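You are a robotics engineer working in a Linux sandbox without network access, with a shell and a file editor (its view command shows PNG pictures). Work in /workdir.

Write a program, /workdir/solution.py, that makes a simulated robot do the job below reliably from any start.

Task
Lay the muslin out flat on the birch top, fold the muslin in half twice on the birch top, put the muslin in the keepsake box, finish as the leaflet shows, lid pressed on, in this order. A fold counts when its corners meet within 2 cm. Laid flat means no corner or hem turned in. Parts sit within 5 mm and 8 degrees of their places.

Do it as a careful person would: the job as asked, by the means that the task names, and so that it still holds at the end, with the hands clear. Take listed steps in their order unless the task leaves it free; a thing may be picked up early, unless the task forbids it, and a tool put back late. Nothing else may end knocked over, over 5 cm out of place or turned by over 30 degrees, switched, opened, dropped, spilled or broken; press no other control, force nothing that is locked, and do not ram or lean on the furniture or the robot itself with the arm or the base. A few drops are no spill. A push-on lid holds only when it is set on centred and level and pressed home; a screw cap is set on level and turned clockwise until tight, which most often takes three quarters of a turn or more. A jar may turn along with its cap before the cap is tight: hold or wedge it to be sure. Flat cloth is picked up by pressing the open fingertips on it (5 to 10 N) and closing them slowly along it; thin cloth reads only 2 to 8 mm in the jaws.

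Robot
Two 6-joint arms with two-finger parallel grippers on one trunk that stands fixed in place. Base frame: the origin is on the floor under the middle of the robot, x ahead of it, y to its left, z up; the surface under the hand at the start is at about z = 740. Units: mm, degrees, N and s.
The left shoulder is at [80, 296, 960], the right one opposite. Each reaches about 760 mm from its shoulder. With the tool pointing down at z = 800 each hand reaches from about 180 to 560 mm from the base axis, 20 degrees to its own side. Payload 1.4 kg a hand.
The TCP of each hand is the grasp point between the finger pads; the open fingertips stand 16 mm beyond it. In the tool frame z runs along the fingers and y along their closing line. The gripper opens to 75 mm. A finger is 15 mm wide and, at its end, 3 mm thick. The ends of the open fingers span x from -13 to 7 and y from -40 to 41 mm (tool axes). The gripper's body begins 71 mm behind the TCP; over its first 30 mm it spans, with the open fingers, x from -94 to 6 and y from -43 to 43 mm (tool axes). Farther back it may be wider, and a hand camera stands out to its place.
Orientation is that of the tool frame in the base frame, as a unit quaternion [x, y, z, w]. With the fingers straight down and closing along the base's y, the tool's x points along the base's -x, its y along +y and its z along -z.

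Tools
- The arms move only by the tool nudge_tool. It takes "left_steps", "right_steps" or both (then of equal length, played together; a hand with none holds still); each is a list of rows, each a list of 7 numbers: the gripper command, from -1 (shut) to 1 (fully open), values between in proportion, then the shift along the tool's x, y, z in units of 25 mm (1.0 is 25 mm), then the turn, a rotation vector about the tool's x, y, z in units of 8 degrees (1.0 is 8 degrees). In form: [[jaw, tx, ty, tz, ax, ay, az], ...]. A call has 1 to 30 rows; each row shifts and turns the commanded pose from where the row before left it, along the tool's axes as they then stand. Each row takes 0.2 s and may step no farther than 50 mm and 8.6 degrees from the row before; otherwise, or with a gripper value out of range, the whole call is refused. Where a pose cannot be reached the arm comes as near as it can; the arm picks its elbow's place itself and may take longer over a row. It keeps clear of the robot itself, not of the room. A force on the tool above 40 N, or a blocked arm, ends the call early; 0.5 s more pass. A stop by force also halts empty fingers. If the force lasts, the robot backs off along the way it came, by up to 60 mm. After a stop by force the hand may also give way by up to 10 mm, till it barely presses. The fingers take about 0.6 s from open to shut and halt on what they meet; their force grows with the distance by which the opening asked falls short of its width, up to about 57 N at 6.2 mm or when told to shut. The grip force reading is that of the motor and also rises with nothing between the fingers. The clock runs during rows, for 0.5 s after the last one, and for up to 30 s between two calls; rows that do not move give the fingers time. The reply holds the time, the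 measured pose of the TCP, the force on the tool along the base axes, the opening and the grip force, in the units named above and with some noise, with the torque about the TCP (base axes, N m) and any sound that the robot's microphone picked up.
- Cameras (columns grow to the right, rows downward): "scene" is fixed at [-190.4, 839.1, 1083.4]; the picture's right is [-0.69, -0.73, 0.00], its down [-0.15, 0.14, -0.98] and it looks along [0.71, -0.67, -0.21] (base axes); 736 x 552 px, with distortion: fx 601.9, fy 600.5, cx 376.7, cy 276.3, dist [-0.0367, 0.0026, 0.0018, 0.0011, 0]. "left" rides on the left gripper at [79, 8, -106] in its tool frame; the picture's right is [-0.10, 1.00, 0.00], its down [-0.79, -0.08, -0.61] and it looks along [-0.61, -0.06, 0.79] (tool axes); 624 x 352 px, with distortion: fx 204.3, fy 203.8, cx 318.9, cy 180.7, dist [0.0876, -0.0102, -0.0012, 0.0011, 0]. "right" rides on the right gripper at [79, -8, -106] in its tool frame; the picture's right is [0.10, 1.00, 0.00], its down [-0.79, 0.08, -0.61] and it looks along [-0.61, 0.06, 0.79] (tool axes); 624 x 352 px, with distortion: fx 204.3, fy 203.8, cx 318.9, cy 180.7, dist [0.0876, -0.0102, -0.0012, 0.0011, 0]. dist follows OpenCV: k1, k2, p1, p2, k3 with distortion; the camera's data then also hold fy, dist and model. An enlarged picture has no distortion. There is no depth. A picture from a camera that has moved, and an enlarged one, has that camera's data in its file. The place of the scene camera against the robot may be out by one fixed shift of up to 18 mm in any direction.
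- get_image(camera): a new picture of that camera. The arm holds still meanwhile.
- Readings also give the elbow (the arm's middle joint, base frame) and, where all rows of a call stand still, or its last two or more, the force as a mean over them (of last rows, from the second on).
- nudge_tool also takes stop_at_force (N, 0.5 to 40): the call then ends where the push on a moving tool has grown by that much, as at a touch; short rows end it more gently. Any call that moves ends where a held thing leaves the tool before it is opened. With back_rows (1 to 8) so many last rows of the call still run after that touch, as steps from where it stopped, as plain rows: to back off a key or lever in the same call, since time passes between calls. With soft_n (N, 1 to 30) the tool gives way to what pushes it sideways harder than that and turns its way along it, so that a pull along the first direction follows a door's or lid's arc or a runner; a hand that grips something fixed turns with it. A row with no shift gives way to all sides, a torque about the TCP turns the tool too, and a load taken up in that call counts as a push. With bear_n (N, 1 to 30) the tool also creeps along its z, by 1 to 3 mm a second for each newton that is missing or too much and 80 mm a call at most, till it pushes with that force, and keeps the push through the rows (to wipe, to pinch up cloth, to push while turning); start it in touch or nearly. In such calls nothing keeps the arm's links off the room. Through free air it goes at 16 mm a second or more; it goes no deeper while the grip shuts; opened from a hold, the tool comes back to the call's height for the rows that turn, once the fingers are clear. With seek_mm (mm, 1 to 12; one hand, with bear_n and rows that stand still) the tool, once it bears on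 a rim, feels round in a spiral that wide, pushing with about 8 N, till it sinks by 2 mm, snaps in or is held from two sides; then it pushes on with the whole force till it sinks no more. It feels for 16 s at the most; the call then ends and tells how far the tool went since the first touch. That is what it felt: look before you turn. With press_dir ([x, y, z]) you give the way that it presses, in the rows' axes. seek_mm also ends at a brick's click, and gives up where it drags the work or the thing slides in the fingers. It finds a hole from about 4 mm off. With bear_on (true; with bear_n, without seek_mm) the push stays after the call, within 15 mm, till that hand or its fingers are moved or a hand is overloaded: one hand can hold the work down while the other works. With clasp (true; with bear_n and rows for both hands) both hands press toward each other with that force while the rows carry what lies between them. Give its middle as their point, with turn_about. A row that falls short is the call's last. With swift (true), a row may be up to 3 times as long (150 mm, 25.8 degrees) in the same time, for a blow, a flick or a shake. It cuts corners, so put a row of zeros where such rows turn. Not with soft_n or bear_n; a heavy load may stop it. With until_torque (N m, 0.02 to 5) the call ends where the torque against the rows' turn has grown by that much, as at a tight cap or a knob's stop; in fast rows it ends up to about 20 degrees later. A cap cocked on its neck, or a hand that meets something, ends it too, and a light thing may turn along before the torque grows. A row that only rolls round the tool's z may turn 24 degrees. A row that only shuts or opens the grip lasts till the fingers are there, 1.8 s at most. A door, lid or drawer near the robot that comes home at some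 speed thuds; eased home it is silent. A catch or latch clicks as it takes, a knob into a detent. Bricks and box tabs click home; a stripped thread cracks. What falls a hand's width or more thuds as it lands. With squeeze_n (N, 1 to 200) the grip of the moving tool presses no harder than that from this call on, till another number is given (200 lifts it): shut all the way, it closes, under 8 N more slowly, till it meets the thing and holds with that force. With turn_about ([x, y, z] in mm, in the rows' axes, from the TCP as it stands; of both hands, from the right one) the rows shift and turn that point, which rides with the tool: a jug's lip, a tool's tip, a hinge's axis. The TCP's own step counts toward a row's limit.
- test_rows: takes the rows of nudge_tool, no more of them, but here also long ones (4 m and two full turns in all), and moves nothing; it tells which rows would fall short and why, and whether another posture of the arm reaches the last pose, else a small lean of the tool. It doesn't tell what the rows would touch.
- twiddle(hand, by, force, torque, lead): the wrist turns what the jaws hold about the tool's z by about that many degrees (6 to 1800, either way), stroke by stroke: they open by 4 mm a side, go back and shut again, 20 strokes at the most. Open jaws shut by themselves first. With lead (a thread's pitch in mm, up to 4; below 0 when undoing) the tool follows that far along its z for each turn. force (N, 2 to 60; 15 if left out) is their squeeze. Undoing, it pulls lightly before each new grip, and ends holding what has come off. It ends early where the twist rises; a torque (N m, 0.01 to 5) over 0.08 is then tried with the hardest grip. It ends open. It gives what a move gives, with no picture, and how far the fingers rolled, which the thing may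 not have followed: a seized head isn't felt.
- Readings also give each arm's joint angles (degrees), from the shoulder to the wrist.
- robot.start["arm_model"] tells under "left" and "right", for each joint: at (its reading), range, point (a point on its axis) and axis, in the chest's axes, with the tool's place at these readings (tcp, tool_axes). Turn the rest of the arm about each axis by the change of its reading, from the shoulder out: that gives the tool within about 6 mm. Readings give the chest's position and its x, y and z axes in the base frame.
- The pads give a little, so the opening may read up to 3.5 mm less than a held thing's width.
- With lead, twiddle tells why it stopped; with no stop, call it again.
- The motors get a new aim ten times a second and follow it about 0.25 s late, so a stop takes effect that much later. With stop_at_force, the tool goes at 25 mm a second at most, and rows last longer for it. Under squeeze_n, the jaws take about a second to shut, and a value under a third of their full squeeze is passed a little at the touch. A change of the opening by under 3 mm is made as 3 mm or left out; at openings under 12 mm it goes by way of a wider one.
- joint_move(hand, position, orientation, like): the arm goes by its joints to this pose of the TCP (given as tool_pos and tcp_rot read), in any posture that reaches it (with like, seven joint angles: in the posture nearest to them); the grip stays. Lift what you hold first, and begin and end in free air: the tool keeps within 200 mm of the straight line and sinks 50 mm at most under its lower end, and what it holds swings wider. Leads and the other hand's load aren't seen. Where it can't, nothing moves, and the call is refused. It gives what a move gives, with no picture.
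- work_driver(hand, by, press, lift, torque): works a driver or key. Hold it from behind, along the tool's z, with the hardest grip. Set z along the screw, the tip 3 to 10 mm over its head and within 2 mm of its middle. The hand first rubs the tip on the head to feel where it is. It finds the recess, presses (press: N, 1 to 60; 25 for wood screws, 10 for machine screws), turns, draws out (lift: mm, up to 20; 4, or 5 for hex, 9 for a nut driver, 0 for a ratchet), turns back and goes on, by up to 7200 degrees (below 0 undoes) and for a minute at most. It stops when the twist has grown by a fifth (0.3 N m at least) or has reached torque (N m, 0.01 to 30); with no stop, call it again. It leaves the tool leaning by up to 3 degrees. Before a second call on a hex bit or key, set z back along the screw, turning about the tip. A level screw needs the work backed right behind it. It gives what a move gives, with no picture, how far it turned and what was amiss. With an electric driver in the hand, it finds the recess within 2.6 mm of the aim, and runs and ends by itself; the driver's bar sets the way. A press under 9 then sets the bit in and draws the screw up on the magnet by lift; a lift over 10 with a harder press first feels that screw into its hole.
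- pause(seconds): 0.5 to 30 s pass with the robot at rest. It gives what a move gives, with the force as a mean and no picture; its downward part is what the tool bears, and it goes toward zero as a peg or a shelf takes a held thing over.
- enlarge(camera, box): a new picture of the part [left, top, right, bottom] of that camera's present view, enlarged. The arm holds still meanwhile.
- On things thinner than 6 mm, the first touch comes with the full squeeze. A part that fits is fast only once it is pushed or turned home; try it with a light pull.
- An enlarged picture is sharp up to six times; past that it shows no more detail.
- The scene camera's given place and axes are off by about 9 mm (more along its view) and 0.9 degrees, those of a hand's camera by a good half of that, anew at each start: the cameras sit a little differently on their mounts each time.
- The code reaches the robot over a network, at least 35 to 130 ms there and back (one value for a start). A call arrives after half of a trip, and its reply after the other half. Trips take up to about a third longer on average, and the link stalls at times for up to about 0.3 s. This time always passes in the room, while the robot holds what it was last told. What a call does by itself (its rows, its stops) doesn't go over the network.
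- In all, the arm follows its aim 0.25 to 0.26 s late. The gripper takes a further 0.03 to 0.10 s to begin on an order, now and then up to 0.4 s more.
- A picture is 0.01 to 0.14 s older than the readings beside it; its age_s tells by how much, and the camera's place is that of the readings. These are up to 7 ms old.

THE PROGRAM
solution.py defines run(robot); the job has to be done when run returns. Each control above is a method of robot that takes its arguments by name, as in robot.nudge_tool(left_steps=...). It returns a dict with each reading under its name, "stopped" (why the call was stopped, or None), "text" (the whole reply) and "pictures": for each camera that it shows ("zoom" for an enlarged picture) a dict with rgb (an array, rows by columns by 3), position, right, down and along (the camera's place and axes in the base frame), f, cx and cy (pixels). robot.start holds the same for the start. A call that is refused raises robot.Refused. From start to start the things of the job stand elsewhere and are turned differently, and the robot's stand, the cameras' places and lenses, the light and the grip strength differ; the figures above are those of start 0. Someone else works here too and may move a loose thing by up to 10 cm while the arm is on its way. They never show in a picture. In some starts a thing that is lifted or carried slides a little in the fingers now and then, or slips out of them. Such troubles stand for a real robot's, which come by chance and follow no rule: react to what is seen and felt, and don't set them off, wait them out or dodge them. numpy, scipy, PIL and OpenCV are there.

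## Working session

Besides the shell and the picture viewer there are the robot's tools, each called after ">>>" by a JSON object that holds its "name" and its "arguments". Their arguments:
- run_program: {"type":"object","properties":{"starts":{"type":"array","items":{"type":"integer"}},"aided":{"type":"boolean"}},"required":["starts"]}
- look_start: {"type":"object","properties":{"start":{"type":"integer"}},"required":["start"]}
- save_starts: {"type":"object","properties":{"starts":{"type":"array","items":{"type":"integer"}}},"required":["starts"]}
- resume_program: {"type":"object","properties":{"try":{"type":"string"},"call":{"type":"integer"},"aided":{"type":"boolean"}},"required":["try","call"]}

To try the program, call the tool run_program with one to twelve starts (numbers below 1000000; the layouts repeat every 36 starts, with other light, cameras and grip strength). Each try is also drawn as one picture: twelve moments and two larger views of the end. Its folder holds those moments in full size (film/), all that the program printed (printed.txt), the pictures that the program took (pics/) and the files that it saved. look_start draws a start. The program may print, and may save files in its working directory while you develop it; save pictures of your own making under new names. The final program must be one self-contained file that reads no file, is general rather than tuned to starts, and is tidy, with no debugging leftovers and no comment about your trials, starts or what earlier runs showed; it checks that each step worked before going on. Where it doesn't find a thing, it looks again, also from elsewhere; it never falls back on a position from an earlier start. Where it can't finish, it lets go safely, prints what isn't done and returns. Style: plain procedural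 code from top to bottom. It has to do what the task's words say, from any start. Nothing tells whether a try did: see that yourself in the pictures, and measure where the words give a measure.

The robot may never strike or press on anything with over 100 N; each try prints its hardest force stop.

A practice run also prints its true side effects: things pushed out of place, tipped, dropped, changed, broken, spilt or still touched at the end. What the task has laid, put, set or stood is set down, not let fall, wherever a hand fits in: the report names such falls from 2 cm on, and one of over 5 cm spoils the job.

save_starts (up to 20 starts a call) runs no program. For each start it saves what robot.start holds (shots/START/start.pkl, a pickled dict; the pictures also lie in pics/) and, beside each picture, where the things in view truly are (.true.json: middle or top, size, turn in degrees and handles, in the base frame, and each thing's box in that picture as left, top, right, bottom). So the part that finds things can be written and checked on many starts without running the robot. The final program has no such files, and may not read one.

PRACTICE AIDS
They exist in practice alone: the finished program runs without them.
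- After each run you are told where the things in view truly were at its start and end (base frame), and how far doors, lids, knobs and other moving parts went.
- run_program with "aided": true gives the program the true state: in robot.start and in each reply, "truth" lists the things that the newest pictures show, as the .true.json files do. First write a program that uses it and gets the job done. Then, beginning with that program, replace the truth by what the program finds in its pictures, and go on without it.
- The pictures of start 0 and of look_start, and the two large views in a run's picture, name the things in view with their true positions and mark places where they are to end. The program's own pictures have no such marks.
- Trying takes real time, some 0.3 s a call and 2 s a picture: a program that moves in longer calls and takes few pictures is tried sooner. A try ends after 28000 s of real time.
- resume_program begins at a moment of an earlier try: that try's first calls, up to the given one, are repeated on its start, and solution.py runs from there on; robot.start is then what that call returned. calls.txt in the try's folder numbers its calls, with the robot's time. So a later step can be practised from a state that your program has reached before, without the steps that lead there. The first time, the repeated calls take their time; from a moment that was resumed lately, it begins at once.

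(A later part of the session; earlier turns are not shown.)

```bash
cd /workdir && cat src/p3_cloth.py
```

```text
# ---------------------------------------------------------------- room for the hands

MUSLIN = 271.
HAND_BODY = np.array([[-44, 0, z] + 50 * heading(a) for a in range(0, 360, 30) for z in (-71, -120, -166)]
                     + [[x, y, z] for x in (55, 100) for y in (-28, 28) for z in (-95, -125)])
FINGER_PROFILE = [(6, -70), (6, 16), (-5, 16), (-39, -24), (-55, -35), (-94, -46)]
FINGER = np.vstack([np.linspace([a[0], 0, a[1]], [b[0], 0, b[1]], 9) for a, b in zip(FINGER_PROFILE, FINGER_PROFILE[1:])])
BLOCKS = [('box', (101 * x, 101 * y, 35), (4 + 100 * abs(y), 4 + 100 * abs(x), 35)) for x, y in ((1, 0), (-1, 0), (0, 1), (0, -1))]
BLOCKS += [(name, (0, 0, SIZE[name][2] / 2), np.divide(SIZE[name], 2)) for name in ('lid', 'tray', 'tin', 'brick')]


def clear(pose, width=56, margin=10, taken=None):
    """Whether a hand in that pose stays off the wall, the leaflets and all things but the one to be taken."""
    points = placed(np.vstack([HAND_BODY, FINGER + (width / 2 + 2) * Y, FINGER - (width / 2 + 2) * Y]), pose)
    ahead, left, up = (points - STATE['home'][0]).T
    if np.any((left < margin - 812 + 34 * (up > 170)) | (ahead > 265 + up / 2)):
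        return False
    return not any(np.all(abs((points - THINGS[name][0]) @ THINGS[name][1] - middle) < np.add(half, margin), 1).any()
                   for name, middle, half in BLOCKS if name != taken and name in THINGS)


def apart(poses):
    left, right = (placed(np.vstack([HAND_BODY, [[0, -30, FINGERTIP], [0, 30, FINGERTIP]]]), poses[hand]) for hand in HANDS)
    return np.linalg.norm(left[:, None] - right, axis=-1).min() > 45


def lane(forward=0., left=0., z=TABLE):
    """A point of the free lane between box and lid, measured from the middle of its near end."""
    return at_height(STATE['lane'] + [forward, left, 0], z)


# ---------------------------------------------------------------- seeing the muslin

def muslin_outline(views, middle):
    """Points 2 mm apart round the part of the table that some view shows green and none shows bare."""
    grid = ground(middle, (640, 840), TABLE + 2, 1.5)
    pixels = [project(view, grid) for view in views]
    green, wood = (np.any([sample(colour(view, name), at) > 0 for view, at in zip(views, pixels)], 0)
                   for name in ('green', 'wood'))
    mask = cv2.morphologyEx(np.uint8(green & ~wood), cv2.MORPH_OPEN, np.ones((3, 3), np.uint8))
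    contours = cv2.findContours(mask, cv2.RETR_EXTERNAL, cv2.CHAIN_APPROX_NONE)[0]
    if not contours or max(map(cv2.contourArea, contours)) < 1500:
        return None
    cells = max(contours, key=cv2.contourArea)[:, 0]
    points = grid[cells[:, 1], cells[:, 0], :2]
    points = (points + np.roll(points, 1, 0) + np.roll(points, -1, 0)) / 3
    run = np.r_[0, np.cumsum(distance(points[1:], points[:-1]))]
    along = np.arange(0, run[-1], 2)
    return np.stack([np.interp(along, run, points[:, 0]), np.interp(along, run, points[:, 1]), 0 * along + TABLE], 1)


def see_muslin():
    for height, aside in ((1020, 150), (1100, 260)):
        move_both({hand: leaning(hand, lane(120, aside * SIDE[hand], height), downward(-80 * SIDE[hand], 12))
                   for hand in HANDS}, jaw=75, rest=2)
        views = [picture(hand) for hand in HANDS]
        edge = muslin_outline(views, lane(120))
        if edge is not None:
            grid = ground(lane(300), (200, 500), TABLE + 5, 5.)
            pink = np.any([sample(colour(view, 'pink'), project(view, grid)) > 0 for view in views], 0)
            STATE['shirt'] = grid[cv2.erode(np.uint8(pink), np.ones((2, 2), np.uint8)) > 0]
            return views, edge
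    raise RuntimeError('the muslin is not to be seen')


def spread(edge):
    """The share of the muslin's area that its outline covers."""
    return cv2.contourArea(np.float32(edge[:, :2])) / MUSLIN ** 2


def tips(views, edge):
    """The outline's tips: place, way inward, and doubt that it is a free corner, which is sharp and unshaded."""
    def angles(steps):
        a, b = ((np.roll(edge, s, 0) - edge)[:, :2] @ [1, 1j] for s in (steps, -steps))
        return np.degrees(np.angle(a / b)) % 360, np.angle(a / abs(a) + b / abs(b), deg=True)

    (wide, inward), (fine, _) = angles(15), angles(5)
    if np.mean(wide) > 180:
        wide, fine = 360 - wide, 360 - fine
    sharpest = np.min([np.roll(wide + fine, s) for s in range(-12, 13)], 0)
    grid = ground(edge.mean(0), (460, 460), TABLE + 2, 2.)
    mask = cv2.fillPoly(np.zeros(grid.shape[:2], np.uint8), [np.int32((edge - grid[0, 0])[:, 1::-1] / 2 + .5)], 1)
    inside = grid[cv2.erode(mask, np.ones((5, 5), np.uint8)) > 0]
    levels = [sample(view['rgb'][..., 1], project(view, inside)) for view in views]
    light = np.min([level / (np.percentile(level, 70) + .01) for level in levels], 0)
    found = []
    for i in np.nonzero((wide + fine == sharpest) & (wide < 140))[0]:
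        shade = 1 - np.percentile(np.r_[light[distance(inside, edge[i]) < 40], 1], 5)
        doubt = max(wide[i] - 95, 0) / 20 + max(fine[i] - 120, 0) / 30 + 3 * np.clip(shade - .1, 0, .5)
        found.append((edge[i], heading(inward[i]), doubt))
    return found


def rectangle(edge):
    """The pose, length and width of the rectangle that encloses the outline."""
    middle, size, yaw = cv2.minAreaRect(np.float32(edge[:, :2]))
    size = np.array(size if abs(wrap(yaw, 180)) < 45 else size[::-1])
    return (at_height(middle, TABLE), turn(wrap(yaw, 90) * Z)), size


def corners(edge):
    """Where the outline's four sides would meet: place, way inward, and how far the outline falls short of it."""
    pose, size = rectangle(edge)
    local, sides, found = ((edge - pose[0]) @ pose[1])[:, :2], {}, {}
    for axis in (0, 1):
        for sign in (-1, 1):
            points = local[(sign * local[:, axis] > size[axis] / 4) & (abs(local[:, 1 - axis]) < size[1 - axis] * .4)]
            line = cv2.fitLine(np.float32(points), cv2.DIST_L1, 0, .01, .01).ravel()
            sides[axis, sign] = np.cross([*line[2:], 1], [*(line[2:] + line[:2]), 1])
    for end in (-1, 1):
        for hand in HANDS:
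            meeting = np.cross(sides[0, end], sides[1, SIDE[hand]])
            point, inward = placed([*meeting[:2] / meeting[2], 0], pose), -unit(pose[1] @ [end, SIDE[hand], 0])
            found[end, hand] = point, inward, np.min((edge - point) @ inward)
    return found


def is_square(edge):
    size = rectangle(edge)[1]
    return spread(edge) > .85 and size.min() > MUSLIN - 20 and size.max() < MUSLIN + 25


# ---------------------------------------------------------------- handling the muslin

LAY = [(70, 296), (45, 294), (22, 290), (8, 284), (0, 278), (0, 274), (0, 272), (0, 272), (0, 272), (25, 265),
       (50, 258), (78, 249), (106, 236), (135, 217), (163, 192), (191, 162), (219, 131), (247, 99), (275, 68)]
LEAN = 30.
FIRST_FOLD = [(0, 165), (0, 165), (0, 151), (12, 143), (30, 137), (50, 131), (70, 124), (90, 115), (110, 103),
              (130, 88), (150, 69), (170, 47), (186, 27)]
FOLD_UP = [(.02, 25, -5), (.06, 42, -3), (.12, 60, 0), (.2, 76, 0), (.3, 90, 3), (.4, 98, 9), (.5, 100, 17)]
FOLD_DOWN = [(.58, 96, 26), (.66, 89, 34), (.74, 80, 43), (.82, 69, 51), (.89, 57, 57), (.95, 44, 57), (1, 24, 57)]


def pinch_pose(hand, spot, yaw, pitch, roll=0):
    rotation = downward(yaw, pitch, roll)
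    pose = spot - rotation @ [np.clip(pitch, -5, 5), 0, FINGERTIP], rotation
    fits = reachable(hand, pose, 5) and reachable(hand, (pose[0] + 25 * Z, rotation), 2) and clear(pose)
    return pose if fits and np.all(distance(STATE['shirt'], spot) > 45) else None


def corner_pinch(hand, tip, yaw, pitch, depth):
    """The pose in which one finger lands inside that tip and the other at its edge, so that the edge rides up."""
    point, inward = tip[:2]
    closing = heading(yaw + 90) * np.sign(heading(yaw + 90) @ inward)
    return pinch_pose(hand, point + 20 * inward + (depth - 14) * closing, yaw, pitch)


def facing_poses(pose_for, axis=90.):
    """Of the poses that pose_for(hand, yaw, pitch) offers, those in which the hands best face each other."""
    options = {}
    for hand in HANDS:
        tries = [(2 * splay ** 2 + pitch ** 2, pose_for(hand, axis - 90 - 88 * SIDE[hand] + splay, pitch))
                 for splay in (-45, -30, -15, 0, 15, 30, 45) for pitch in range(8, 45, 6)]
        options[hand] = [option for option in tries if option[1]]
    pairs = [(a + b, {'left': left, 'right': right}) for a, left in options['left'] for b, right in options['right']]
    return next((poses for _, poses in sorted(pairs, key=lambda pair: pair[0]) if apart(poses)), None)


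def pair_poses(ends, depth):
    return facing_poses(lambda hand, yaw, pitch: corner_pinch(hand, ends[hand], yaw, pitch, depth),
                        bearing(ends['left'][0] - ends['right'][0]))


def single_pose(hand, spot, inward, scoop=0):
    """The most upright pose with the fingers' ends at that spot, closing about along inward; scoop dips the outer one."""
    tries = [(splay, pitch, flip) for splay in (0, -15, 15, -30, 30) for pitch in range(-16, 41, 8) for flip in (-90, 90)]
    for splay, pitch, flip in sorted(tries, key=lambda option: 9 * option[0] ** 2 + option[1] ** 2):
        yaw = bearing(inward) + flip + splay
        pose = abs(wrap(yaw - azimuth(hand, spot))) < 100 and pinch_pose(hand, spot, yaw, pitch, -scoop * flip / 90)
        if pose:
            return pose
    return None


def holding(hand):
    return JAW[hand] == 0 and opening(hand) > .5


def lift(hands, height, **options):
    return move_both({hand: raised(hand, aimed(hand), height) for hand in hands}, **options)


def press_down(hands):
    """Lowers the hands from just above the table until they have stopped on it and press."""
    lift(hands, -22, step=6)
    for _ in range(3):
        heights = {hand: where(hand)[0][2] for hand in hands}
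        lift(hands, -7, step=6)
        hands = [hand for hand in hands if where(hand)[0][2] < heights[hand] - 2.5]
        if not hands:
            return


def pinch(poses, width=38., middle=None):
    """Presses the open fingertips on the cloth and closes them along it. True if every hand holds some.

    A hand that comes up empty tries once more, nearer to middle if that is given.
    """
    move_both({hand: raised(hand, pose, 100) for hand, pose in poses.items()}, jaw=width)
    for again in (0, 1):
        near = {}
        for hand, (position, rotation) in poses.items():
            inward = 0 if middle is None else rotation[:, 1] * np.sign((middle - position) @ rotation[:, 1])
            if not holding(hand):
                near[hand] = position + 9 * again * inward + 14 * Z, rotation
        if again:
            grip(near, width)
        if not move_both(near, step=25):
            break
        home_in(near, 2, 3)
        aims = {hand: aimed(hand) for hand in near}
        press_down(near)
        grip(near, 0)
        move_both(aims, step=12)
        if all(map(holding, poses)):
            return True
    grip(poses, 60)
    lift(poses, 110, step=30)
    return False


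def gather(hand, hem, inward, depth, layers):
    """Pins a pile of layers with one finger, that deep inside its hem, and sweeps the hem up with the other.

    True if the hand then holds all layers.
    """
    width = depth + 13
    pose = single_pose(hand, hem + (depth - width / 2) * inward, inward, STATE.get('roll', 1.5) + layers)
    if not pose:
        return False
    near, inward = (pose[0] + 14 * Z, pose[1]), unit(at_height(pose[1][:, 1] * np.sign(pose[1][:, 1] @ inward), 0))
    move(hand, raised(hand, pose, 100), jaw=width)
    move(hand, near, step=25)
    home_in({hand: near}, 1.5, 3)
    aim, sag = aimed(hand), aimed(hand)[0][2] - where(hand)[0][2]
    press_down([hand])
    shift(hand, (where(hand)[0][2] + sag - 9 - aimed(hand)[0][2]) * Z + 5 * inward, step=6)
    pin = where(hand)[0] @ inward + width / 2; note(hand, hem, inward, 'down')
    for width in np.linspace(width, 12, 6)[1:]:
        shift(hand, (pin - width / 2 - where(hand)[0] @ inward) * inward, jaw=width); note(hand, hem, inward, 'close')
    grip([hand], 0); note(hand, hem, inward, 'shut')
    move(hand, (at_height(where(hand)[0], aim[0][2]), aim[1]), step=12); note(hand, hem, inward, 'up')
    return opening(hand) > .5


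def let_go(hands, away):
    """Opens the fingers a little and draws them off the cloth that way and up."""
    grip(hands, 30)
    paths = {}
    for hand in hands:
        position, rotation = aimed(hand)
        paths[hand] = [leaning(hand, position + run * away + rise * Z, rotation)
                       for run, rise in ((8, 6), (16, 14), (22, 26), (25, 45), (25, 75), (25, 110))]
    play(paths)


def abreast(middle, half, lean=0., axis=90.):
    """Poses of the hands facing each other across middle, with the fingers leant forward as far as they can be."""
    poses, least = {}, int(np.clip((120 - half) * .55, 8, 42))
    for hand in HANDS:
        point, yaw = middle + SIDE[hand] * half * heading(axis), axis - 90 - 85 * SIDE[hand]
        tries = ((point, turn(-angle * heading(axis)) @ downward(yaw, pitch)) for angle in np.arange(lean, -1, -3)
                 for pitch in range(least, least + (23 if point[2] < 800 and not lean else 1), 2))
        poses[hand] = (next((pose for pose in tries if reachable(hand, pose, 5)), None)
                       or leaning(hand, point, downward(yaw, least)))
    return poses


def glide(poses, **options):
    return play({hand: [pair[hand] for pair in poses] for hand in HANDS}, **options)


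def span():
    return distance(where('left')[0], where('right')[0])


def hang(tension):
    """Lifts the muslin and draws the hands apart until it is taut between them. Gives half of their distance."""
    lift(HANDS, 45)
    first = {hand: aimed(hand) for hand in HANDS}
    start, axis = (first['left'][0] + first['right'][0]) / 2, bearing(first['left'][0] - first['right'][0])
    half, end, poses = min(span() / 2, 120), lane(215, 0, TABLE + 292), []
    last = abreast(end, half)
    for part in np.linspace(0, 1, 11)[1:]:
        middle = at_height(start + part * (end - start), start[2] + part ** .6 * (end[2] - start[2]))
        poses.append({hand: leaning(hand, middle + SIDE[hand] * half * heading(axis + part * (90 - axis)),
                                    between(first[hand], last[hand], part)[1]) for hand in HANDS})
    glide(poses, rest=1)
    lag = min(2 * half - span(), 0)
    while half < 136 and 2 * half - span() < tension + lag and all(map(holding, HANDS)):
        half += 5
        move_both(abreast(end, half))
    return span() / 2


def lay(half):
    """Lets the hanging muslin down while the hands draw it toward the robot, so that its lower hem trails."""
    glide([abreast(lane(335 - run, 0, TABLE + z), half, LEAN * np.clip((run - 100) / 120, 0, 1)) for run, z in LAY])
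    poses = abreast(lane(39, 0, TABLE + 44), half - 4, LEAN)
    move_both(poses, step=15)
    home_in(poses, 4, 1)
    let_go(HANDS, -X)


def best_pair(views, edge, dice, avoid, depth):
    """Pinch poses on the two tips that most likely are neighbouring corners, and the side where the cloth lies."""
    found, options = tips(views, edge), []
    for left in found:
        for right in found:
            gap = left[0] - right[0]
            length = np.linalg.norm(gap)
            if not 70 < length < 300 or abs(bearing(gap) - 90) > 85:
                continue
            across = np.cross(edge - left[0], gap)[:, 2] / length
            trail = np.sign(across.mean())
            cost = (left[2] + right[2] + min(across.max(), -across.min()) / 30 + abs(bearing(gap) - 90) / 90
                    + min(abs(length - 262) / 35, 2.5) + dice() + avoid.get(trail, 0))
            options.append((cost, {'left': left, 'right': right}, trail))
    for _, ends, trail in sorted(options, key=lambda option: option[0]):
        poses = pair_poses(ends, depth)
        if poses:
            return poses, trail
    return None, 0


def drop_in_lane(hand):
    """Carries what one hand holds of the muslin over the lane and lets it down there."""
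    rotation = downward(-40 * SIDE[hand])
    lift([hand], 150)
    move(hand, *(leaning(hand, lane(x, y * SIDE[hand], z), rotation)
                 for x, y, z in ((200, 0, 1080), (220, -30, 1020), (160, 20, 900), (60, 70, 790))), step=30)
    let_go([hand], 0 * X)


def nearer_hand(point):
    """The hand on that point's side of the lane; the other one is moved out of its way."""
    hand = HANDS[int(point[1] < lane()[1])]
    park(HANDS[hand == 'left'])
    return hand


def fetch_muslin(views, edge, dice, depth):
    """Takes the muslin by one tip and brings it into the lane."""
    for point, inward, _ in sorted(tips(views, edge), key=lambda tip: tip[2] + distance(tip[0], lane(130)) / 100 + dice()):
        hand = nearer_hand(point)
        pose = single_pose(hand, point + (12 + depth) * inward, inward)
        if pose:
            return pinch({hand: pose}, middle=edge.mean(0)) and drop_in_lane(hand)
    raise RuntimeError('the muslin lies out of reach')


def shake_out(edge, poses):
    """Hangs the muslin between the hands and lays it down again. True if both hands kept their hold."""
    if not pinch(poses, middle=edge.mean(0)):
        return False
    half = hang(8 if is_square(edge) else 12)
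    held = [hand for hand in HANDS if holding(hand)]
    if len(held) == 2:
        lay(half)
    elif held:
        park(HANDS[held[0] == 'left'], jaw=75)
        drop_in_lane(held[0])
    return len(held) == 2


def smooth_corner(edge, key):
    """Pins the muslin with one hand and strokes a corner outward with the other, which opens a flap on top."""
    point, inward, gap = corners(edge)[key]
    hand, pin = key[1], HANDS[key[1] == 'left']
    spots, stroke = {hand: point + (2 * gap + 25) * inward, pin: point + 260 * inward}, -(2 * gap + 33) * inward

    def pose_for(which, yaw, pitch):
        free = which == pin or pinch_pose(hand, spots[hand] + stroke, yaw, pitch)
        return free and pinch_pose(which, spots[which], yaw, pitch)

    poses = facing_poses(pose_for)
    if not poses:
        return
    move_both({which: raised(which, pose, 100) for which, pose in poses.items()}, jaw=0)
    near = {which: (pose[0] + 14 * Z, pose[1]) for which, pose in poses.items()}
    if move_both(near, step=25):
        home_in(near, 3, 2)
        press_down(HANDS)
        heights = {hand: where(hand)[0][2] - 2, pin: aimed(pin)[0][2] - 8}
        move_both({which: (at_height(aimed(which)[0], z), aimed(which)[1]) for which, z in heights.items()}, step=6)
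        shift(hand, stroke, step=7)
    lift(HANDS, 100, step=25)


def in_lane(edge):
    middle, rotation = rectangle(edge)[0]
    return np.all(abs(middle - lane(160)) < [45, 35, 1]) and abs(bearing(rotation[:, 0])) < 16


def flatten(stuck=0):
    """Works on the muslin until it lies flat in the lane, and gives its outline then."""
    dice, before, smoothed, near_cost = np.random.default_rng(stuck), 0, False, 1.5
    for attempt in range(24):
        views, edge = see_muslin()
        stuck, before = stuck + 1 if spread(edge) < before + .04 else stuck * (attempt == 0), spread(edge)
        poses = None
        if is_square(edge):
            found = corners(edge)
            turned = [key for key in found if found[key][2] > 8 + attempt * .3]
            if not turned and spread(edge) > .97 - attempt * .0015 and in_lane(edge):
                return edge
            if turned and not smoothed and spread(edge) > .91:
                for key in turned:
                    smooth_corner(edge, key)
                smoothed = True
                continue
            poses = pair_poses({hand: (point + max(gap - 6, 0) * inward, inward)
                                for hand in HANDS for point, inward, gap in [found[1, hand]]}, 4)
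        depth = 4 + 22 * (stuck > 1 and stuck % 2 == 0 and spread(edge) < .7)
        poses = poses or best_pair(views, edge, lambda: dice.random() * min(stuck, 3), {1: near_cost}, depth)[0]
        if not poses or stuck % 5 == 4 and spread(edge) < .7:
            fetch_muslin(views, edge, dice.random, depth)
        elif shake_out(edge, poses):
            near_cost, smoothed = 2.5, False
    raise RuntimeError('the muslin does not lie flat')


def fold_once(edge):
    """Lifts the muslin by its middle line, so that it hangs double, and lays it down. True if the hands kept hold."""
    found = corners(edge)
    spots = {hand: (found[-1, hand][0] + found[1, hand][0]) / 2 for hand in HANDS}
    across = unit(spots['left'] - spots['right'])
    poses = facing_poses(lambda hand, yaw, pitch: pinch_pose(hand, spots[hand] - 14 * SIDE[hand] * across, yaw, pitch),
                         bearing(across))
    if not poses or not pinch(poses):
        return False
    half, middle = span() / 2 + 3, (spots['left'] + spots['right']) / 2
    move_both(abreast(middle + 60 * Z, half, 0, bearing(across)), step=25)
    glide([abreast(middle + part * (lane(230) - middle) + z * Z, half, 0, 90 + (1 - part) * (bearing(across) - 90))
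           for part, z in ((0, 100), (.1, 135), (.4, 160), (.7, 165))]
          + [abreast(lane(230 - run, 0, TABLE + z), half) for run, z in FIRST_FOLD])
    held = all(map(holding, HANDS))
    let_go(HANDS, -X)
    return held


def finger_ends_at(hand, ends, rotation):
    return leaning(hand, ends - rotation @ [0, 0, FINGERTIP], rotation)


def far_left_corner(edge, axes):
    """Where the outline's left end and the far side next to it lie, along those axes."""
    local = edge @ axes
    end = local[local[:, 1] > local[:, 1].max() - 50]
    far = np.percentile(end[:, 0], 90)
    return np.array([far, np.percentile(end[abs(end[:, 0] - far + 60) < 35, 1], 50), 0])


def fold_again(edge):
    """Scoops up the strip's right end, draws it clear of the box, and turns it over onto the left end."""
    found = corners(edge)
    right, left = ((1 - STATE['part']) * found[-1, hand][0] + STATE['part'] * found[1, hand][0] for hand in HANDS[::-1])
    along = unit(left - right)
    yaw = bearing(along) - 90
    park('right')
    if not gather('left', right, along, STATE['depth'], 2):
        return False
    pull = max(left[1] - THINGS['box'][0][1] + 245, 10)
    move('left', finger_ends_at('left', right + (STATE['depth'] - pull) * along + 12 * Z, downward(yaw, 0, 5)), step=15, rest=1)
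    start = at_height(placed([0, 0, FINGERTIP], where('left')), TABLE)

    def arc(goal, way):
        return [finger_ends_at('left', start + part * (goal - start) + z * Z, downward(yaw, 0, -lean)) for part, z, lean in way]

    play({'left': arc(start + 245 * along, FOLD_UP)}, rest=2)
    seen = muslin_outline([picture('left')], left)
    axes = turn(yaw * Z)
    end = left + axes @ (far_left_corner(seen, axes) - far_left_corner(edge, axes))
    lip = np.linalg.norm(left - right) - (end - start) @ along
    goal = end - (lip - STATE['extra']) * along + axes @ [STATE['ahead'], 0, 0]; say('   lip', round(lip), 'end', end, 'start', start)
    poses = arc(goal, FOLD_DOWN)
    play({'left': poses})
    home_in({'left': poses[-1]})
    held = holding('left')
    let_go(['left'], along)
    return held


def stow_muslin(edge):
    """Scoops up the folded muslin by its open end, draws it over the rim and lays it in the front of the box."""
    found = corners(edge)
    near, far = found[-1, 'left'][0], found[1, 'left'][0]
    inward = np.cross(unit(far - near), Z)
    park('right')
    depth, part = STATE['stow']
    if not gather('left', near + part * (far - near), inward, depth, 4):
        return False
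    grasp = aimed('left')
    box = THINGS['box']
    way = [(grasp[0] + [0, y, z], turn(-lean * X) @ grasp[1]) for y, z, lean in ((5, 40, 5), (10, 90, 5), (25, 140, 0))]
    way += [(placed([-25 + 135 * (part - .5), y, z], box), box[1] @ downward(0, 0, -lean))
            for y, z, lean in ((-130, 195, 0), (-70, 180, 5), (-10, 140, 15), (15, 90, 25), (30, 42, 25))]
    move('left', *(leaning('left', *pose) for pose in way), step=22)
    held = holding('left')
    grip(['left'], 30)
    lift(['left'], 110, step=30)
    return held
```

>>> {"name": "resume_program", "arguments": {"try": "075_start2", "call": 210, "aided": true}}

```text
start 2: the program ran to its end; ended at 286 s after 37 calls; force stops 0; side effects: none; picture: runs/088_start2/film.png
truly, at the start (base frame, mm): muslin middle [455.0, 46.0, 760.0], its own corners [[371.0, 82.0, 749.0], [409.0, -1.0, 741.0], [529.0, 8.0, 742.0], [467.0, 124.0, 741.0]], 22% lying open; birch top top [536.0, -5.0, 740.0], turned -90.0 degrees; keepsake box inside top [375.0, 315.0, 744.0], turned -90.0 degrees; little tray middle [561.0, -171.0, 756.0], turned -114.0 degrees; tooth tin middle [568.0, -422.0, 756.0], turned 80.0 degrees; toy brick middle [460.0, -394.0, 758.0], turned -90.0 degrees; keepsake lid middle [348.0, -226.0, 769.0], turned 95.0 degrees; keepsake box middle [375.0, 315.0, 775.0], turned -90.0 degrees; lid board middle [440.0, -275.0, 743.0], turned -90.0 degrees
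truly, at the end (base frame, mm): muslin middle [359.0, 128.0, 751.0], its own corners [[390.0, 82.0, 741.0], [395.0, 69.0, 746.0], [314.0, 8.0, 750.0], [428.0, 208.0, 741.0]], 31% lying open; birch top top [536.0, -5.0, 740.0], turned -90.0 degrees; keepsake box inside top [377.0, 423.0, 744.0], turned -90.0 degrees; little tray middle [561.0, -171.0, 756.0], turned -114.0 degrees; tooth tin middle [568.0, -422.0, 756.0], turned 81.0 degrees; toy brick middle [460.0, -394.0, 758.0], turned -90.0 degrees; keepsake lid middle [313.0, -242.0, 768.0], turned 90.0 degrees; keepsake box middle [377.0, 423.0, 775.0], turned -90.0 degrees; lid board middle [440.0, -275.0, 743.0], turned -90.0 degrees
truly, parts that move: room light switch slides from 0 (shut) to 4 (open) mm: -0 at the start, -0 to -0 on the way, -0 at the end
```

>>> {"name": "resume_program", "arguments": {"try": "075_start3", "call": 234, "aided": true}}

```text
start 3: the program ran to its end; ended at 326 s after 40 calls; force stops 0; side effects: none; picture: runs/089_start3/film.png
truly, at the start (base frame, mm): muslin middle [482.0, 32.0, 761.0], its own corners [[398.0, 53.0, 746.0], [441.0, -11.0, 741.0], [567.0, 3.0, 741.0], [490.0, 116.0, 741.0]], 23% lying open; birch top top [536.0, -5.0, 740.0], turned -90.0 degrees; keepsake box inside top [375.0, 315.0, 744.0], turned -90.0 degrees; little tray middle [563.0, -213.0, 756.0], turned -88.0 degrees; tooth tin middle [542.0, -375.0, 758.0], turned -169.0 degrees; toy brick middle [612.0, -378.0, 755.0], turned 0.0 degrees; keepsake lid middle [381.0, -191.0, 769.0], turned -14.0 degrees; room light switch middle [300.0, -483.0, 1150.0], slid to -0.0 (shut 0.0, open 4.0); keepsake box middle [375.0, 315.0, 775.0], turned -90.0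 degrees; lid board middle [438.0, -248.0, 743.0], turned -88.0 degrees
truly, at the end (base frame, mm): muslin middle [361.0, 145.0, 744.0], its own corners [[424.0, 74.0, 741.0], [413.0, 70.0, 744.0], [420.0, 80.0, 756.0], [426.0, 93.0, 741.0]], 26% lying open; birch top top [536.0, -5.0, 740.0], turned -90.0 degrees; keepsake box inside top [378.0, 424.0, 744.0], turned -90.0 degrees; little tray middle [563.0, -213.0, 756.0], turned -88.0 degrees; tooth tin middle [542.0, -375.0, 758.0], turned -169.0 degrees; toy brick middle [612.0, -378.0, 755.0], turned 0.0 degrees; keepsake lid middle [311.0, -242.0, 769.0], turned 0.0 degrees; keepsake box middle [378.0, 424.0, 775.0], turned -90.0 degrees; lid board middle [438.0, -248.0, 743.0], turned -88.0 degrees; room light switch middle [300.0, -483.0, 1150.0], slid to -0.0 (shut 0.0, open 4.0)
truly, parts that move: room light switch slides from 0 (shut) to 4 (open) mm: -0 at the start, -0 to -0 on the way, -0 at the end; pink kit box left lid wing turns from 90 (shut) to 0 (open) degrees: 0 at the start, 0 to 0 on the way, 0 at the end
```

>>> {"name": "resume_program", "arguments": {"try": "075_start35", "call": 307, "aided": true}}

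```text
start 35: the program ran to its end; ended at 395 s after 36 calls; force stops 0; side effects: none; picture: runs/090_start35/film.png
truly, at the start (base frame, mm): muslin middle [454.0, 30.0, 763.0], its own corners [[376.0, 71.0, 746.0], [406.0, -23.0, 741.0], [516.0, -47.0, 756.0], [452.0, 115.0, 752.0]], 20% lying open; birch top top [536.0, -5.0, 740.0], turned -90.0 degrees; keepsake box inside top [375.0, 315.0, 744.0], turned -90.0 degrees; little tray middle [566.0, -232.0, 756.0], turned -89.0 degrees; tooth tin middle [583.0, -402.0, 758.0], turned -150.0 degrees; toy brick middle [373.0, -413.0, 756.0], turned 175.0 degrees; keepsake lid middle [392.0, -242.0, 769.0], turned -89.0 degrees; room light switch middle [300.0, -483.0, 1150.0], slid to -0.0 (shut 0.0, open 4.0); keepsake box middle [375.0, 315.0, 775.0], turned -90.0 degrees; lid board middle [441.0, -266.0, 743.0], turned -89.0 degrees
truly, at the end (base frame, mm): muslin middle [340.0, 94.0, 745.0], its own corners [[407.0, 195.0, 744.0], [383.0, -25.0, 741.0], [388.0, -24.0, 743.0], [408.0, 195.0, 745.0]], 37% lying open; birch top top [536.0, -5.0, 740.0], turned -90.0 degrees; keepsake box inside top [378.0, 422.0, 744.0], turned -90.0 degrees; little tray middle [566.0, -232.0, 756.0], turned -89.0 degrees; tooth tin middle [583.0, -403.0, 758.0], turned -150.0 degrees; toy brick middle [373.0, -413.0, 756.0], turned 175.0 degrees; keepsake lid middle [310.0, -241.0, 769.0], turned -90.0 degrees; keepsake box middle [378.0, 422.0, 775.0], turned -90.0 degrees; lid board middle [441.0, -266.0, 743.0], turned -89.0 degrees; room light switch middle [300.0, -483.0, 1150.0], slid to -0.0 (shut 0.0, open 4.0)
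truly, parts that move: room light switch slides from 0 (shut) to 4 (open) mm: -0 at the start, -0 to -0 on the way, -0 at the end
```

>>> {"name": "resume_program", "arguments": {"try": "075_start1", "call": 253, "aided": true}}

```text
start 1: the program ran to its end; ended at 348 s after 25 calls; force stops 0; side effects: none; picture: runs/091_start1/film.png
truly, at the start (base frame, mm): muslin middle [498.0, 35.0, 757.0], its own corners [[409.0, 68.0, 747.0], [444.0, -17.0, 741.0], [557.0, -56.0, 743.0], [523.0, 100.0, 742.0]], 26% lying open; birch top top [536.0, -5.0, 740.0], turned -90.0 degrees; keepsake box inside top [375.0, 315.0, 744.0], turned -90.0 degrees; little tray middle [573.0, -213.0, 756.0], turned -110.0 degrees; tooth tin middle [591.0, -372.0, 758.0], turned -119.0 degrees; toy brick middle [407.0, -381.0, 758.0], turned 104.0 degrees; keepsake lid middle [345.0, -224.0, 769.0], turned -7.0 degrees; keepsake box middle [375.0, 315.0, 775.0], turned -90.0 degrees; lid board middle [435.0, -260.0, 743.0], turned -91.0 degrees
truly, at the end (base frame, mm): muslin middle [337.0, 131.0, 753.0], its own corners [[418.0, 83.0, 751.0], [311.0, 57.0, 772.0], [385.0, 57.0, 765.0], [391.0, 97.0, 741.0]], 20% lying open; birch top top [536.0, -5.0, 740.0], turned -90.0 degrees; little tray middle [573.0, -213.0, 756.0], turned -110.0 degrees; tooth tin middle [591.0, -372.0, 758.0], turned -119.0 degrees; toy brick middle [407.0, -381.0, 758.0], turned 104.0 degrees; keepsake lid middle [313.0, -235.0, 769.0], turned 1.0 degrees; keepsake box middle [376.0, 424.0, 775.0], turned -89.0 degrees; lid board middle [435.0, -260.0, 743.0], turned -91.0 degrees
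truly, parts that move: pink kit box left side turns from 90 (shut) to 0 (open) degrees: -0 at the start, -0 to -0 on the way, -0 at the end; pink kit box left back ear turns from 90 (shut) to 0 (open) degrees: 0 at the start, 0 to 0 on the way, 0 at the end; pink kit box left front ear turns from 90 (shut) to 0 (open) degrees: -0 at the start, -0 to -0 on the way, -0 at the end; pink kit box left lid wing turns from 90 (shut) to 0 (open) degrees: 0 at the start, 0 to 0 on the way, 0 at the end
```

```bash
cd /workdir && for r in 088_start2 089_start3 090_start35 091_start1; do echo == $r; grep -E "variant|pitch|second|MEET|tent|hung|  w " runs/$r/out.txt; done; cat dev/vz2.py; cat dev/vs.py; cd dev; python3 vz2.py 088_start2,089_start3,090_start35,091_start1 4
```

```text
== 088_start2
[210 t249] variant (55, 0.5, 5, 56)
[213 t250] MEET start [273. 274.   5.  16. 272. 273.]
[214 t253] pitch [-2.  0.  0.]
[226 t266] tent muslin (406,220,7) (373,-36,3) (360,-34,2) (402,217,5) 0.41 798.0 {}
[238 t275]    second 1.7 [-0.9  0.8  4.4]
[241 t277] hung muslin (405,7,22) (393,-18,27) (365,-31,10) (425,191,1) 0.21 902.0 {}
[241 t277]    w 1.7
[247 t286] MEET twice [ 15. 106. 132. 101. 143. 230.]
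== 089_start3
[234 t282] variant (35, 0.5, 4, 46)
[237 t283] MEET start [274. 274.  13.   9. 265. 265.]
[238 t286] pitch [-1.  0.  0.]
[250 t303] tent muslin (416,215,1) (406,-43,1) (407,-42,11) (415,207,11) 0.45 776.0 {}
[265 t314]    second 2.3 [0.1 0.8 4.3]
[268 t316] hung muslin (417,30,29) (408,29,28) (414,6,42) (410,40,47) 0.09 914.0 {}
[268 t316]    w 2.3
[274 t325] MEET twice [12. 17. 19. 17. 27. 21.]
== 090_start35
[307 t359] variant (75, 0.55, 12, 60)
[310 t360] MEET start [275. 276.   3.   7. 276. 276.]
[311 t363] pitch [-5.  0.  0.]
[323 t375] tent muslin (407,194,4) (383,-25,1) (388,-25,3) (409,195,5) 0.37 817.0 {}
[334 t384]    second 0.0 [ 0.6  0.3 12.1]
[337 t386] hung muslin (407,195,4) (383,-25,1) (388,-24,3) (408,195,5) 0.37 771.0 {}
[337 t386]    w 0.0
[343 t395] MEET twice [221. 220.   1.   5. 221. 220.]
== 091_start1
[253 t315] variant (55, 0, 25, 0)
[256 t316] MEET start [271. 275.   5.   8. 272. 276.]
[257 t319] pitch [1. 0. 0.]
[269 t335] tent muslin (412,220,1) (406,-28,1) (403,-31,3) (408,220,1) 0.43 795.0 {}
[272 t338] hung muslin (362,23,6) (342,-7,18) (344,13,1) (363,28,3) 0.12 912.0 {}
[272 t338]    w 3.3
[278 t347] MEET twice [112.  44.  32.  74.  95.  47.]
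from off import *
# vz2.py RUN,RUN,.. N [a:b]  zoomed pictures
ims=[]; N=int(sys.argv[2]); a,b=map(int,(sys.argv[3] if len(sys.argv)>3 else '0:99').split(':'))
for n in sys.argv[1].split(','):
    for r in ([f'../runs/{n}'] if 'start' in n else runs(n)):
        Zs=[v for v in load(r) if v.get('zoom')][a:b]
        ims+=[label(cv2.resize(bgr(v),(480,270)),f"{r[-12:].split('/')[-1]} {v['call']}") for v in Zs]
cv2.imwrite('a.png',mont(ims,N,min(624,1440//N)))
from off import *
# vs.py RUNS : zooms, then top views of each look and of the stowed state
ims=[]
for n in sys.argv[1].split(','):
  for r in ([f'../runs/{n}'] if 'start' in n else runs(n)):
    V=load(r); row=[]
    for v in V:
        if v.get('zoom'): row.append(cv2.resize(bgr(v)[:,70:-70],(300,220)))
    row=[row[int(i)] for i in sys.argv[2].split(',') if int(i)<len(row)] if sys.argv[2] else []
    for v in ([v for v in V if 'see_muslin' in v['tag']][-2:-1]+[v for v in V if 'stowed' in v['tag']][-1:]):
        m=v['truth']['muslin']; mid=np.array(m['centre']); im=top(v,mid,(220,300),748,1)[:220,:300].copy()
        for j,c in enumerate(m['own_corners']): cv2.circle(im,(int(150-(c[1]-mid[1])),int(110-(c[0]-mid[0]))),2,(0,0,255),-1)
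        row.append(im)
    N=len(sys.argv[2].split(','))*bool(sys.argv[2])+2; row+=[row[0]*0]*(N-len(row)); label(row[0],r[-12:].split('/')[-1]); ims+=row
K=int(sys.argv[3]) if len(sys.argv)>3 else N
cv2.imwrite('a.png',mont(ims,K,min(300,1500//K)))
```

View /workdir/dev/a.png

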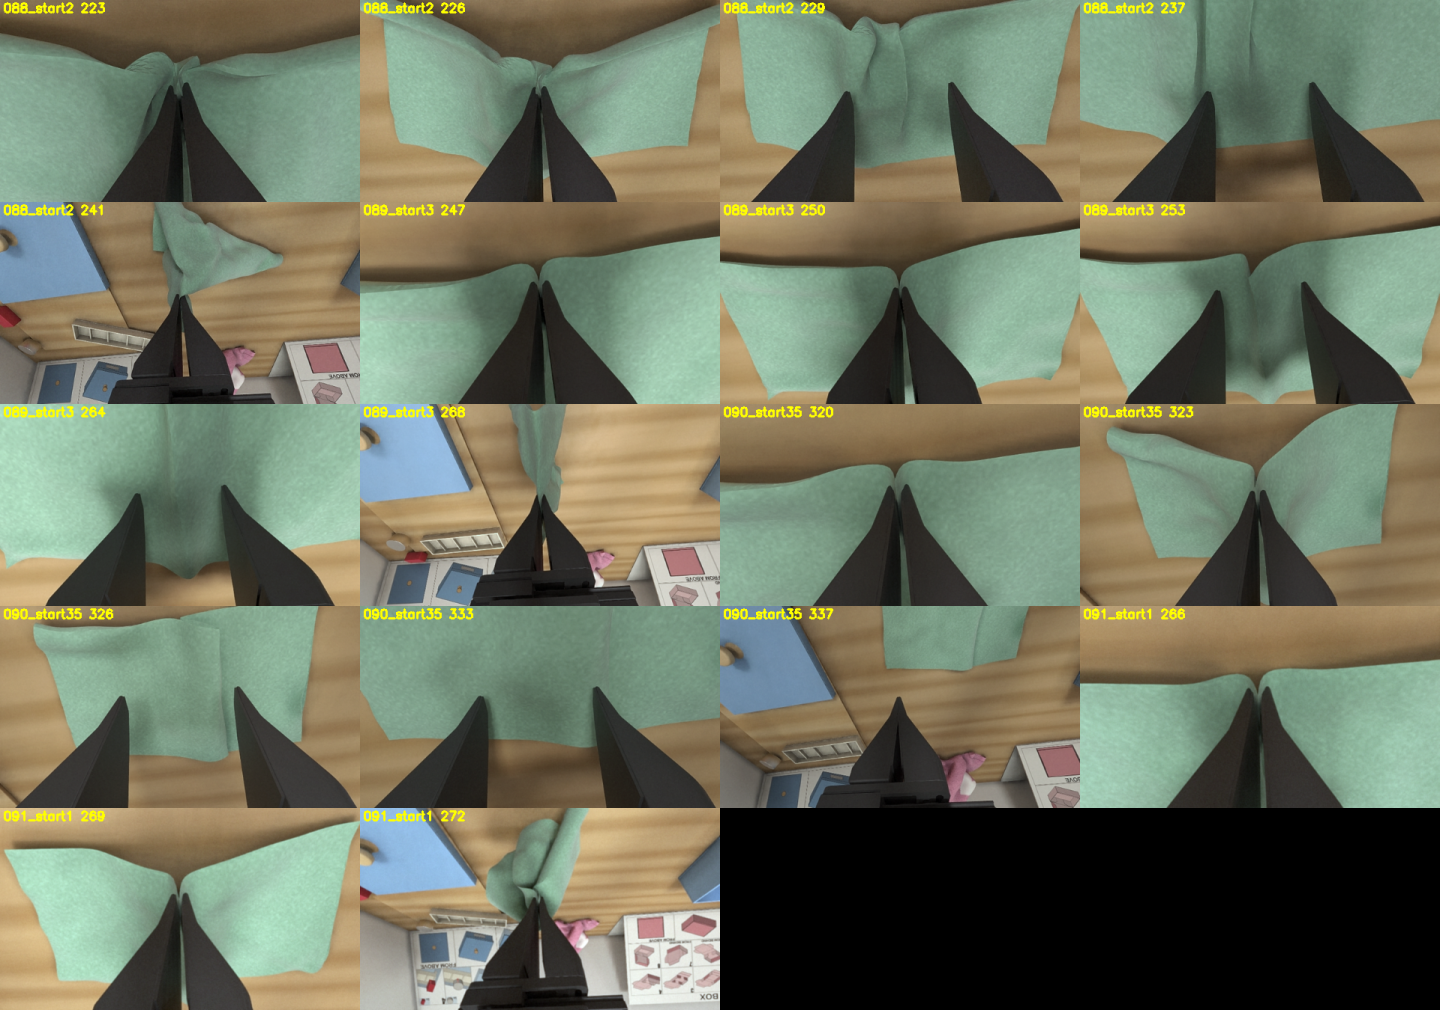

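```bash
cd /workdir/dev && python3 vs.py 088_start2,089_start3,090_start35,091_start1 "" 4; cat ../runs/089_start3/out.txt; cat ../runs/088_start2/out.txt; cat c6.py; cat dbg.py; cat x1.py | head -60
```

```text
[234 t282] variant (35, 0.5, 4, 46)
[237 t283] look 7 muslin (432,221,1) (426,-53,1) (429,-53,10) (433,212,10) 0.49 759.0 {}
[237 t283] MARK look7
[237 t283]    area 0.49 size [135.5 278. ] gaps [4. 0. 8. 5.] off
[237 t283] MEET start [274. 274.  13.   9. 265. 265.]
[238 t286] pitch [-1.  0.  0.]
[243 t294]    pressed [(0, -21)]
[245 t301]   pinch True [(2.0, 56.0), (74.9, 0.0)] (array([312.,  84., 756.]), -1, 0)
[250 t303] tent muslin (416,215,1) (406,-43,1) (407,-42,11) (415,207,11) 0.45 776.0 {}
[265 t314]    second 2.3 [0.1 0.8 4.3]
[268 t316] hung muslin (417,30,29) (408,29,28) (414,6,42) (410,40,47) 0.09 914.0 {}
[268 t316]    w 2.3
[274 t325] look 8 muslin (424,74,1) (413,70,4) (420,80,16) (426,93,1) 0.26 758.0 {}
[274 t325] MARK look8
[274 t325]    area 0.25 size [140.9 142. ] gaps [2. 6. 1. 6.] off
[274 t325] MEET twice [12. 17. 19. 17. 27. 21.]
[274 t325] MARK twice
[274 t325] end; real 103
[210 t249] variant (55, 0.5, 5, 56)
[213 t250] look 6 muslin (438,228,7) (432,-45,2) (416,-45,3) (434,227,5) 0.5 767.0 {}
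[213 t250] MARK look6
[213 t250]    area 0.50 size [136.3 280.4] gaps [2. 3. 4. 7.] off
[213 t250] MEET start [273. 274.   5.  16. 272. 273.]
[214 t253] pitch [-2.  0.  0.]
[219 t261]    pressed [(0, -19)]
[221 t264]   pinch True [(1.7, 54.9), (74.8, 0.1)] (array([314.,  95., 756.]), -2, 0)
[226 t266] tent muslin (406,220,7) (373,-36,3) (360,-34,2) (402,217,5) 0.41 798.0 {}
[238 t275]    second 1.7 [-0.9  0.8  4.4]
[241 t277] hung muslin (405,7,22) (393,-18,27) (365,-31,10) (425,191,1) 0.21 902.0 {}
[241 t277]    w 1.7
[247 t286] look 7 muslin (390,82,1) (395,69,6) (314,8,10) (428,208,1) 0.31 773.0 {}
[247 t286] MARK look7
[247 t286]    area 0.29 size [220.4 130.7] tips [([247, 81], 2.7), ([312, 15], 1.2), ([427, 116], 2.6), ([426, 208], 1.5)]
[247 t286] MEET twice [ 15. 106. 132. 101. 143. 230.]
[247 t286] MARK twice
[247 t286] end; real 107
def _seen(r):
    views, edge = r; STATE['n'] = STATE.get('n', -1) + 1; muslin('look %d' % STATE['n']); mark('look%d' % STATE['n'])
    try: g = ('gaps', np.array([c[2] for c in corners(edge).values()]).round(), 'off')
    except Exception: g = ()
    say('   area %.2f' % spread(edge), 'size', rectangle(edge)[1], *(g if is_square(edge) or folded(edge, 1) or folded(edge, 2) else ('tips', [(t[0][:2].round().astype(int).tolist(), round(float(t[2]), 1)) for t in tips(views, edge)])))
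    if DBG.get('meet'): meet(DBG.pop('meet'))
def grips(): return [(opening(h), STATE['reply'][h + '_grip_force']) for h in HANDS]
def meet(tag):
    if 'muslin' not in DBG['truth']: return
    C = np.array(DBG['truth']['muslin']['own_corners']); D = np.linalg.norm(C[:, None] - C, axis=-1); say('MEET', tag, D[np.triu_indices(4, 1)].round())
logged('see_muslin', _seen)
logged('pinch', lambda r, p, *a, **k: say('  pinch', r, grips(), *[(q[0].round(), round(bearing(-q[1][:, 0])), round(np.degrees(np.arccos(-q[1][2, 2])))) for q in p.values()]))
logged('hang', lambda r, *a: (say('  span %.0f' % span(), grips())))
logged('best_pair', lambda r, *a: say('  side', r[1]))
logged('flatten', lambda r, *a: (say('FLAT'), mark('flat')))
logged('fold_once', lambda r, *a: (say('  fold_once ->', r), DBG.update(meet='once')))
logged('fold_again', lambda r, *a: (say('  fold_again ->', r), DBG.update(meet='twice')))
logged('stowed', lambda r, *a: (say('  stowed ->', r), muslin('in'), meet('stowed'), mark('stowed')))
logged('clear_lane', lambda r: mark('lane'))
logged('put_in_place', lambda r, name: (mark(name), say('DONE', name)))
for n in ('shake_out', 'fetch_muslin', 'stow_muslin'): logged(n)
logged('smooth_corner', lambda r, e, key: say('  smooth_corner ->', key))
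logged('press_down', lambda r, hands: say('   pressed', [(round(where(h)[0][2] - 756), round(aimed(h)[0][2] - where(h)[0][2])) for h in hands]))


# ================= development layer
import pickle, time, traceback
np.set_printoptions(precision=1, suppress=True, linewidth=220)
DBG = {'views': [], 'calls': 0, 'truth': {}, 'marks': {}}
def say(*a):
    if 'out' not in DBG: DBG['out'] = open('out.txt', 'w')
    print(f"[{DBG['calls']} t{STATE['reply']['time_s']:.0f}]", *a, file=DBG['out'], flush=True)
def callers(): return [f.name for f in traceback.extract_stack() if f.name not in ('<module>', 'run', 'main', 'call', 'callers', 'as_view', 'picture', '<listcomp>', 'play')][-5:]
class Proxy:
    def __init__(self, robot): self.robot = robot; self.start = robot.start; self.Refused = robot.Refused; self.note(robot.start)
    def note(self, r):
        if 'truth' in r: DBG['truth'].update({t['name']: t for t in r['truth']})
    def __getattr__(self, name):
        def call(**k):
            try: r = getattr(self.robot, name)(**k)
            except self.Refused as e: say('  REFUSED', name, str(e)[:200], callers()); raise
            DBG['calls'] += 1; self.note(r)
            if name in ('nudge_tool', 'joint_move', 'pause'):
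                odd = [l[:230] for l in r['text'].split('\n') if not l.startswith(('left_', 'right_', 'chest', 'time_s', 'truth', 'head', 'stops so far')) and 'joints allow' not in l]
                if odd: say('  !!', name, odd, callers(), *[(h, joints(h, AIM[h]), np.array(r[h + '_joint angles'])) for h in HANDS if h + '_steps' in k])
            return r
        return call
_as_view = as_view
def as_view(hand, shot):
    v = _as_view(hand, shot)
    DBG['views'].append(dict({k: w for k, w in v.items() if k != 'rgb'}, png=cv2.imencode('.png', shot['rgb'])[1], gain=BALANCE[hand], call=DBG['calls'],
        tag=callers(), truth=dict(DBG['truth']), things=dict(THINGS), jaw=JAW.get(hand), t=STATE['reply']['time_s']))
    return v
def muslin(tag=''):
    m = DBG['truth'].get('muslin', {})
    say(tag, 'muslin', ' '.join(f'({c[0]:.0f},{c[1]:.0f},{c[2] - 740:.0f})' for c in m.get('own_corners', [])), m.get('lies_open'), m.get('top_z'), {k: v for k, v in m.items() if 'fold' in k})
    return np.array(m.get('own_corners'))
def state(hand, tag=''):
    r = STATE['reply']; say(' ', tag, hand, where(hand)[0], 'aim', aimed(hand)[0], 'F', r.get(hand + '_mean force', r[hand + '_wrist_force']), 'w', opening(hand), r[hand + '_grip_force'])
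def mark(name):
    DBG['marks'][name] = pickle.dumps(dict(call=DBG['calls'], AIM=AIM, JAW=JAW, ERROR=ERROR, THINGS=THINGS, BALANCE=BALANCE, MOUNT=MOUNT, STATE={k: v for k, v in STATE.items() if k not in ('robot', 'reply')})); say('MARK', name)
def restore(robot, blob):
    d = pickle.loads(blob); STATE.update(robot=robot, reply=robot.start)
    for k in ('AIM', 'JAW', 'ERROR', 'THINGS', 'BALANCE', 'MOUNT', 'STATE'): globals()[k].update(d[k])
_run = run
def run(robot):
    t = time.time()
    try: main(Proxy(robot))
    except Exception: say(traceback.format_exc()); print('EXC', traceback.format_exc().split('\n')[-2])
    finally:
        say('end; real', round(time.time() - t))
        pickle.dump(dict(views=DBG['views'], error=ERROR, things=THINGS, mount=MOUNT, marks=DBG['marks'], state={k: v for k, v in STATE.items() if k not in ('robot', 'reply')}, extra=DBG.get('extra')), open('log.pkl', 'wb'))
def T(name): return np.array(DBG['truth'][name]['centre'])
```

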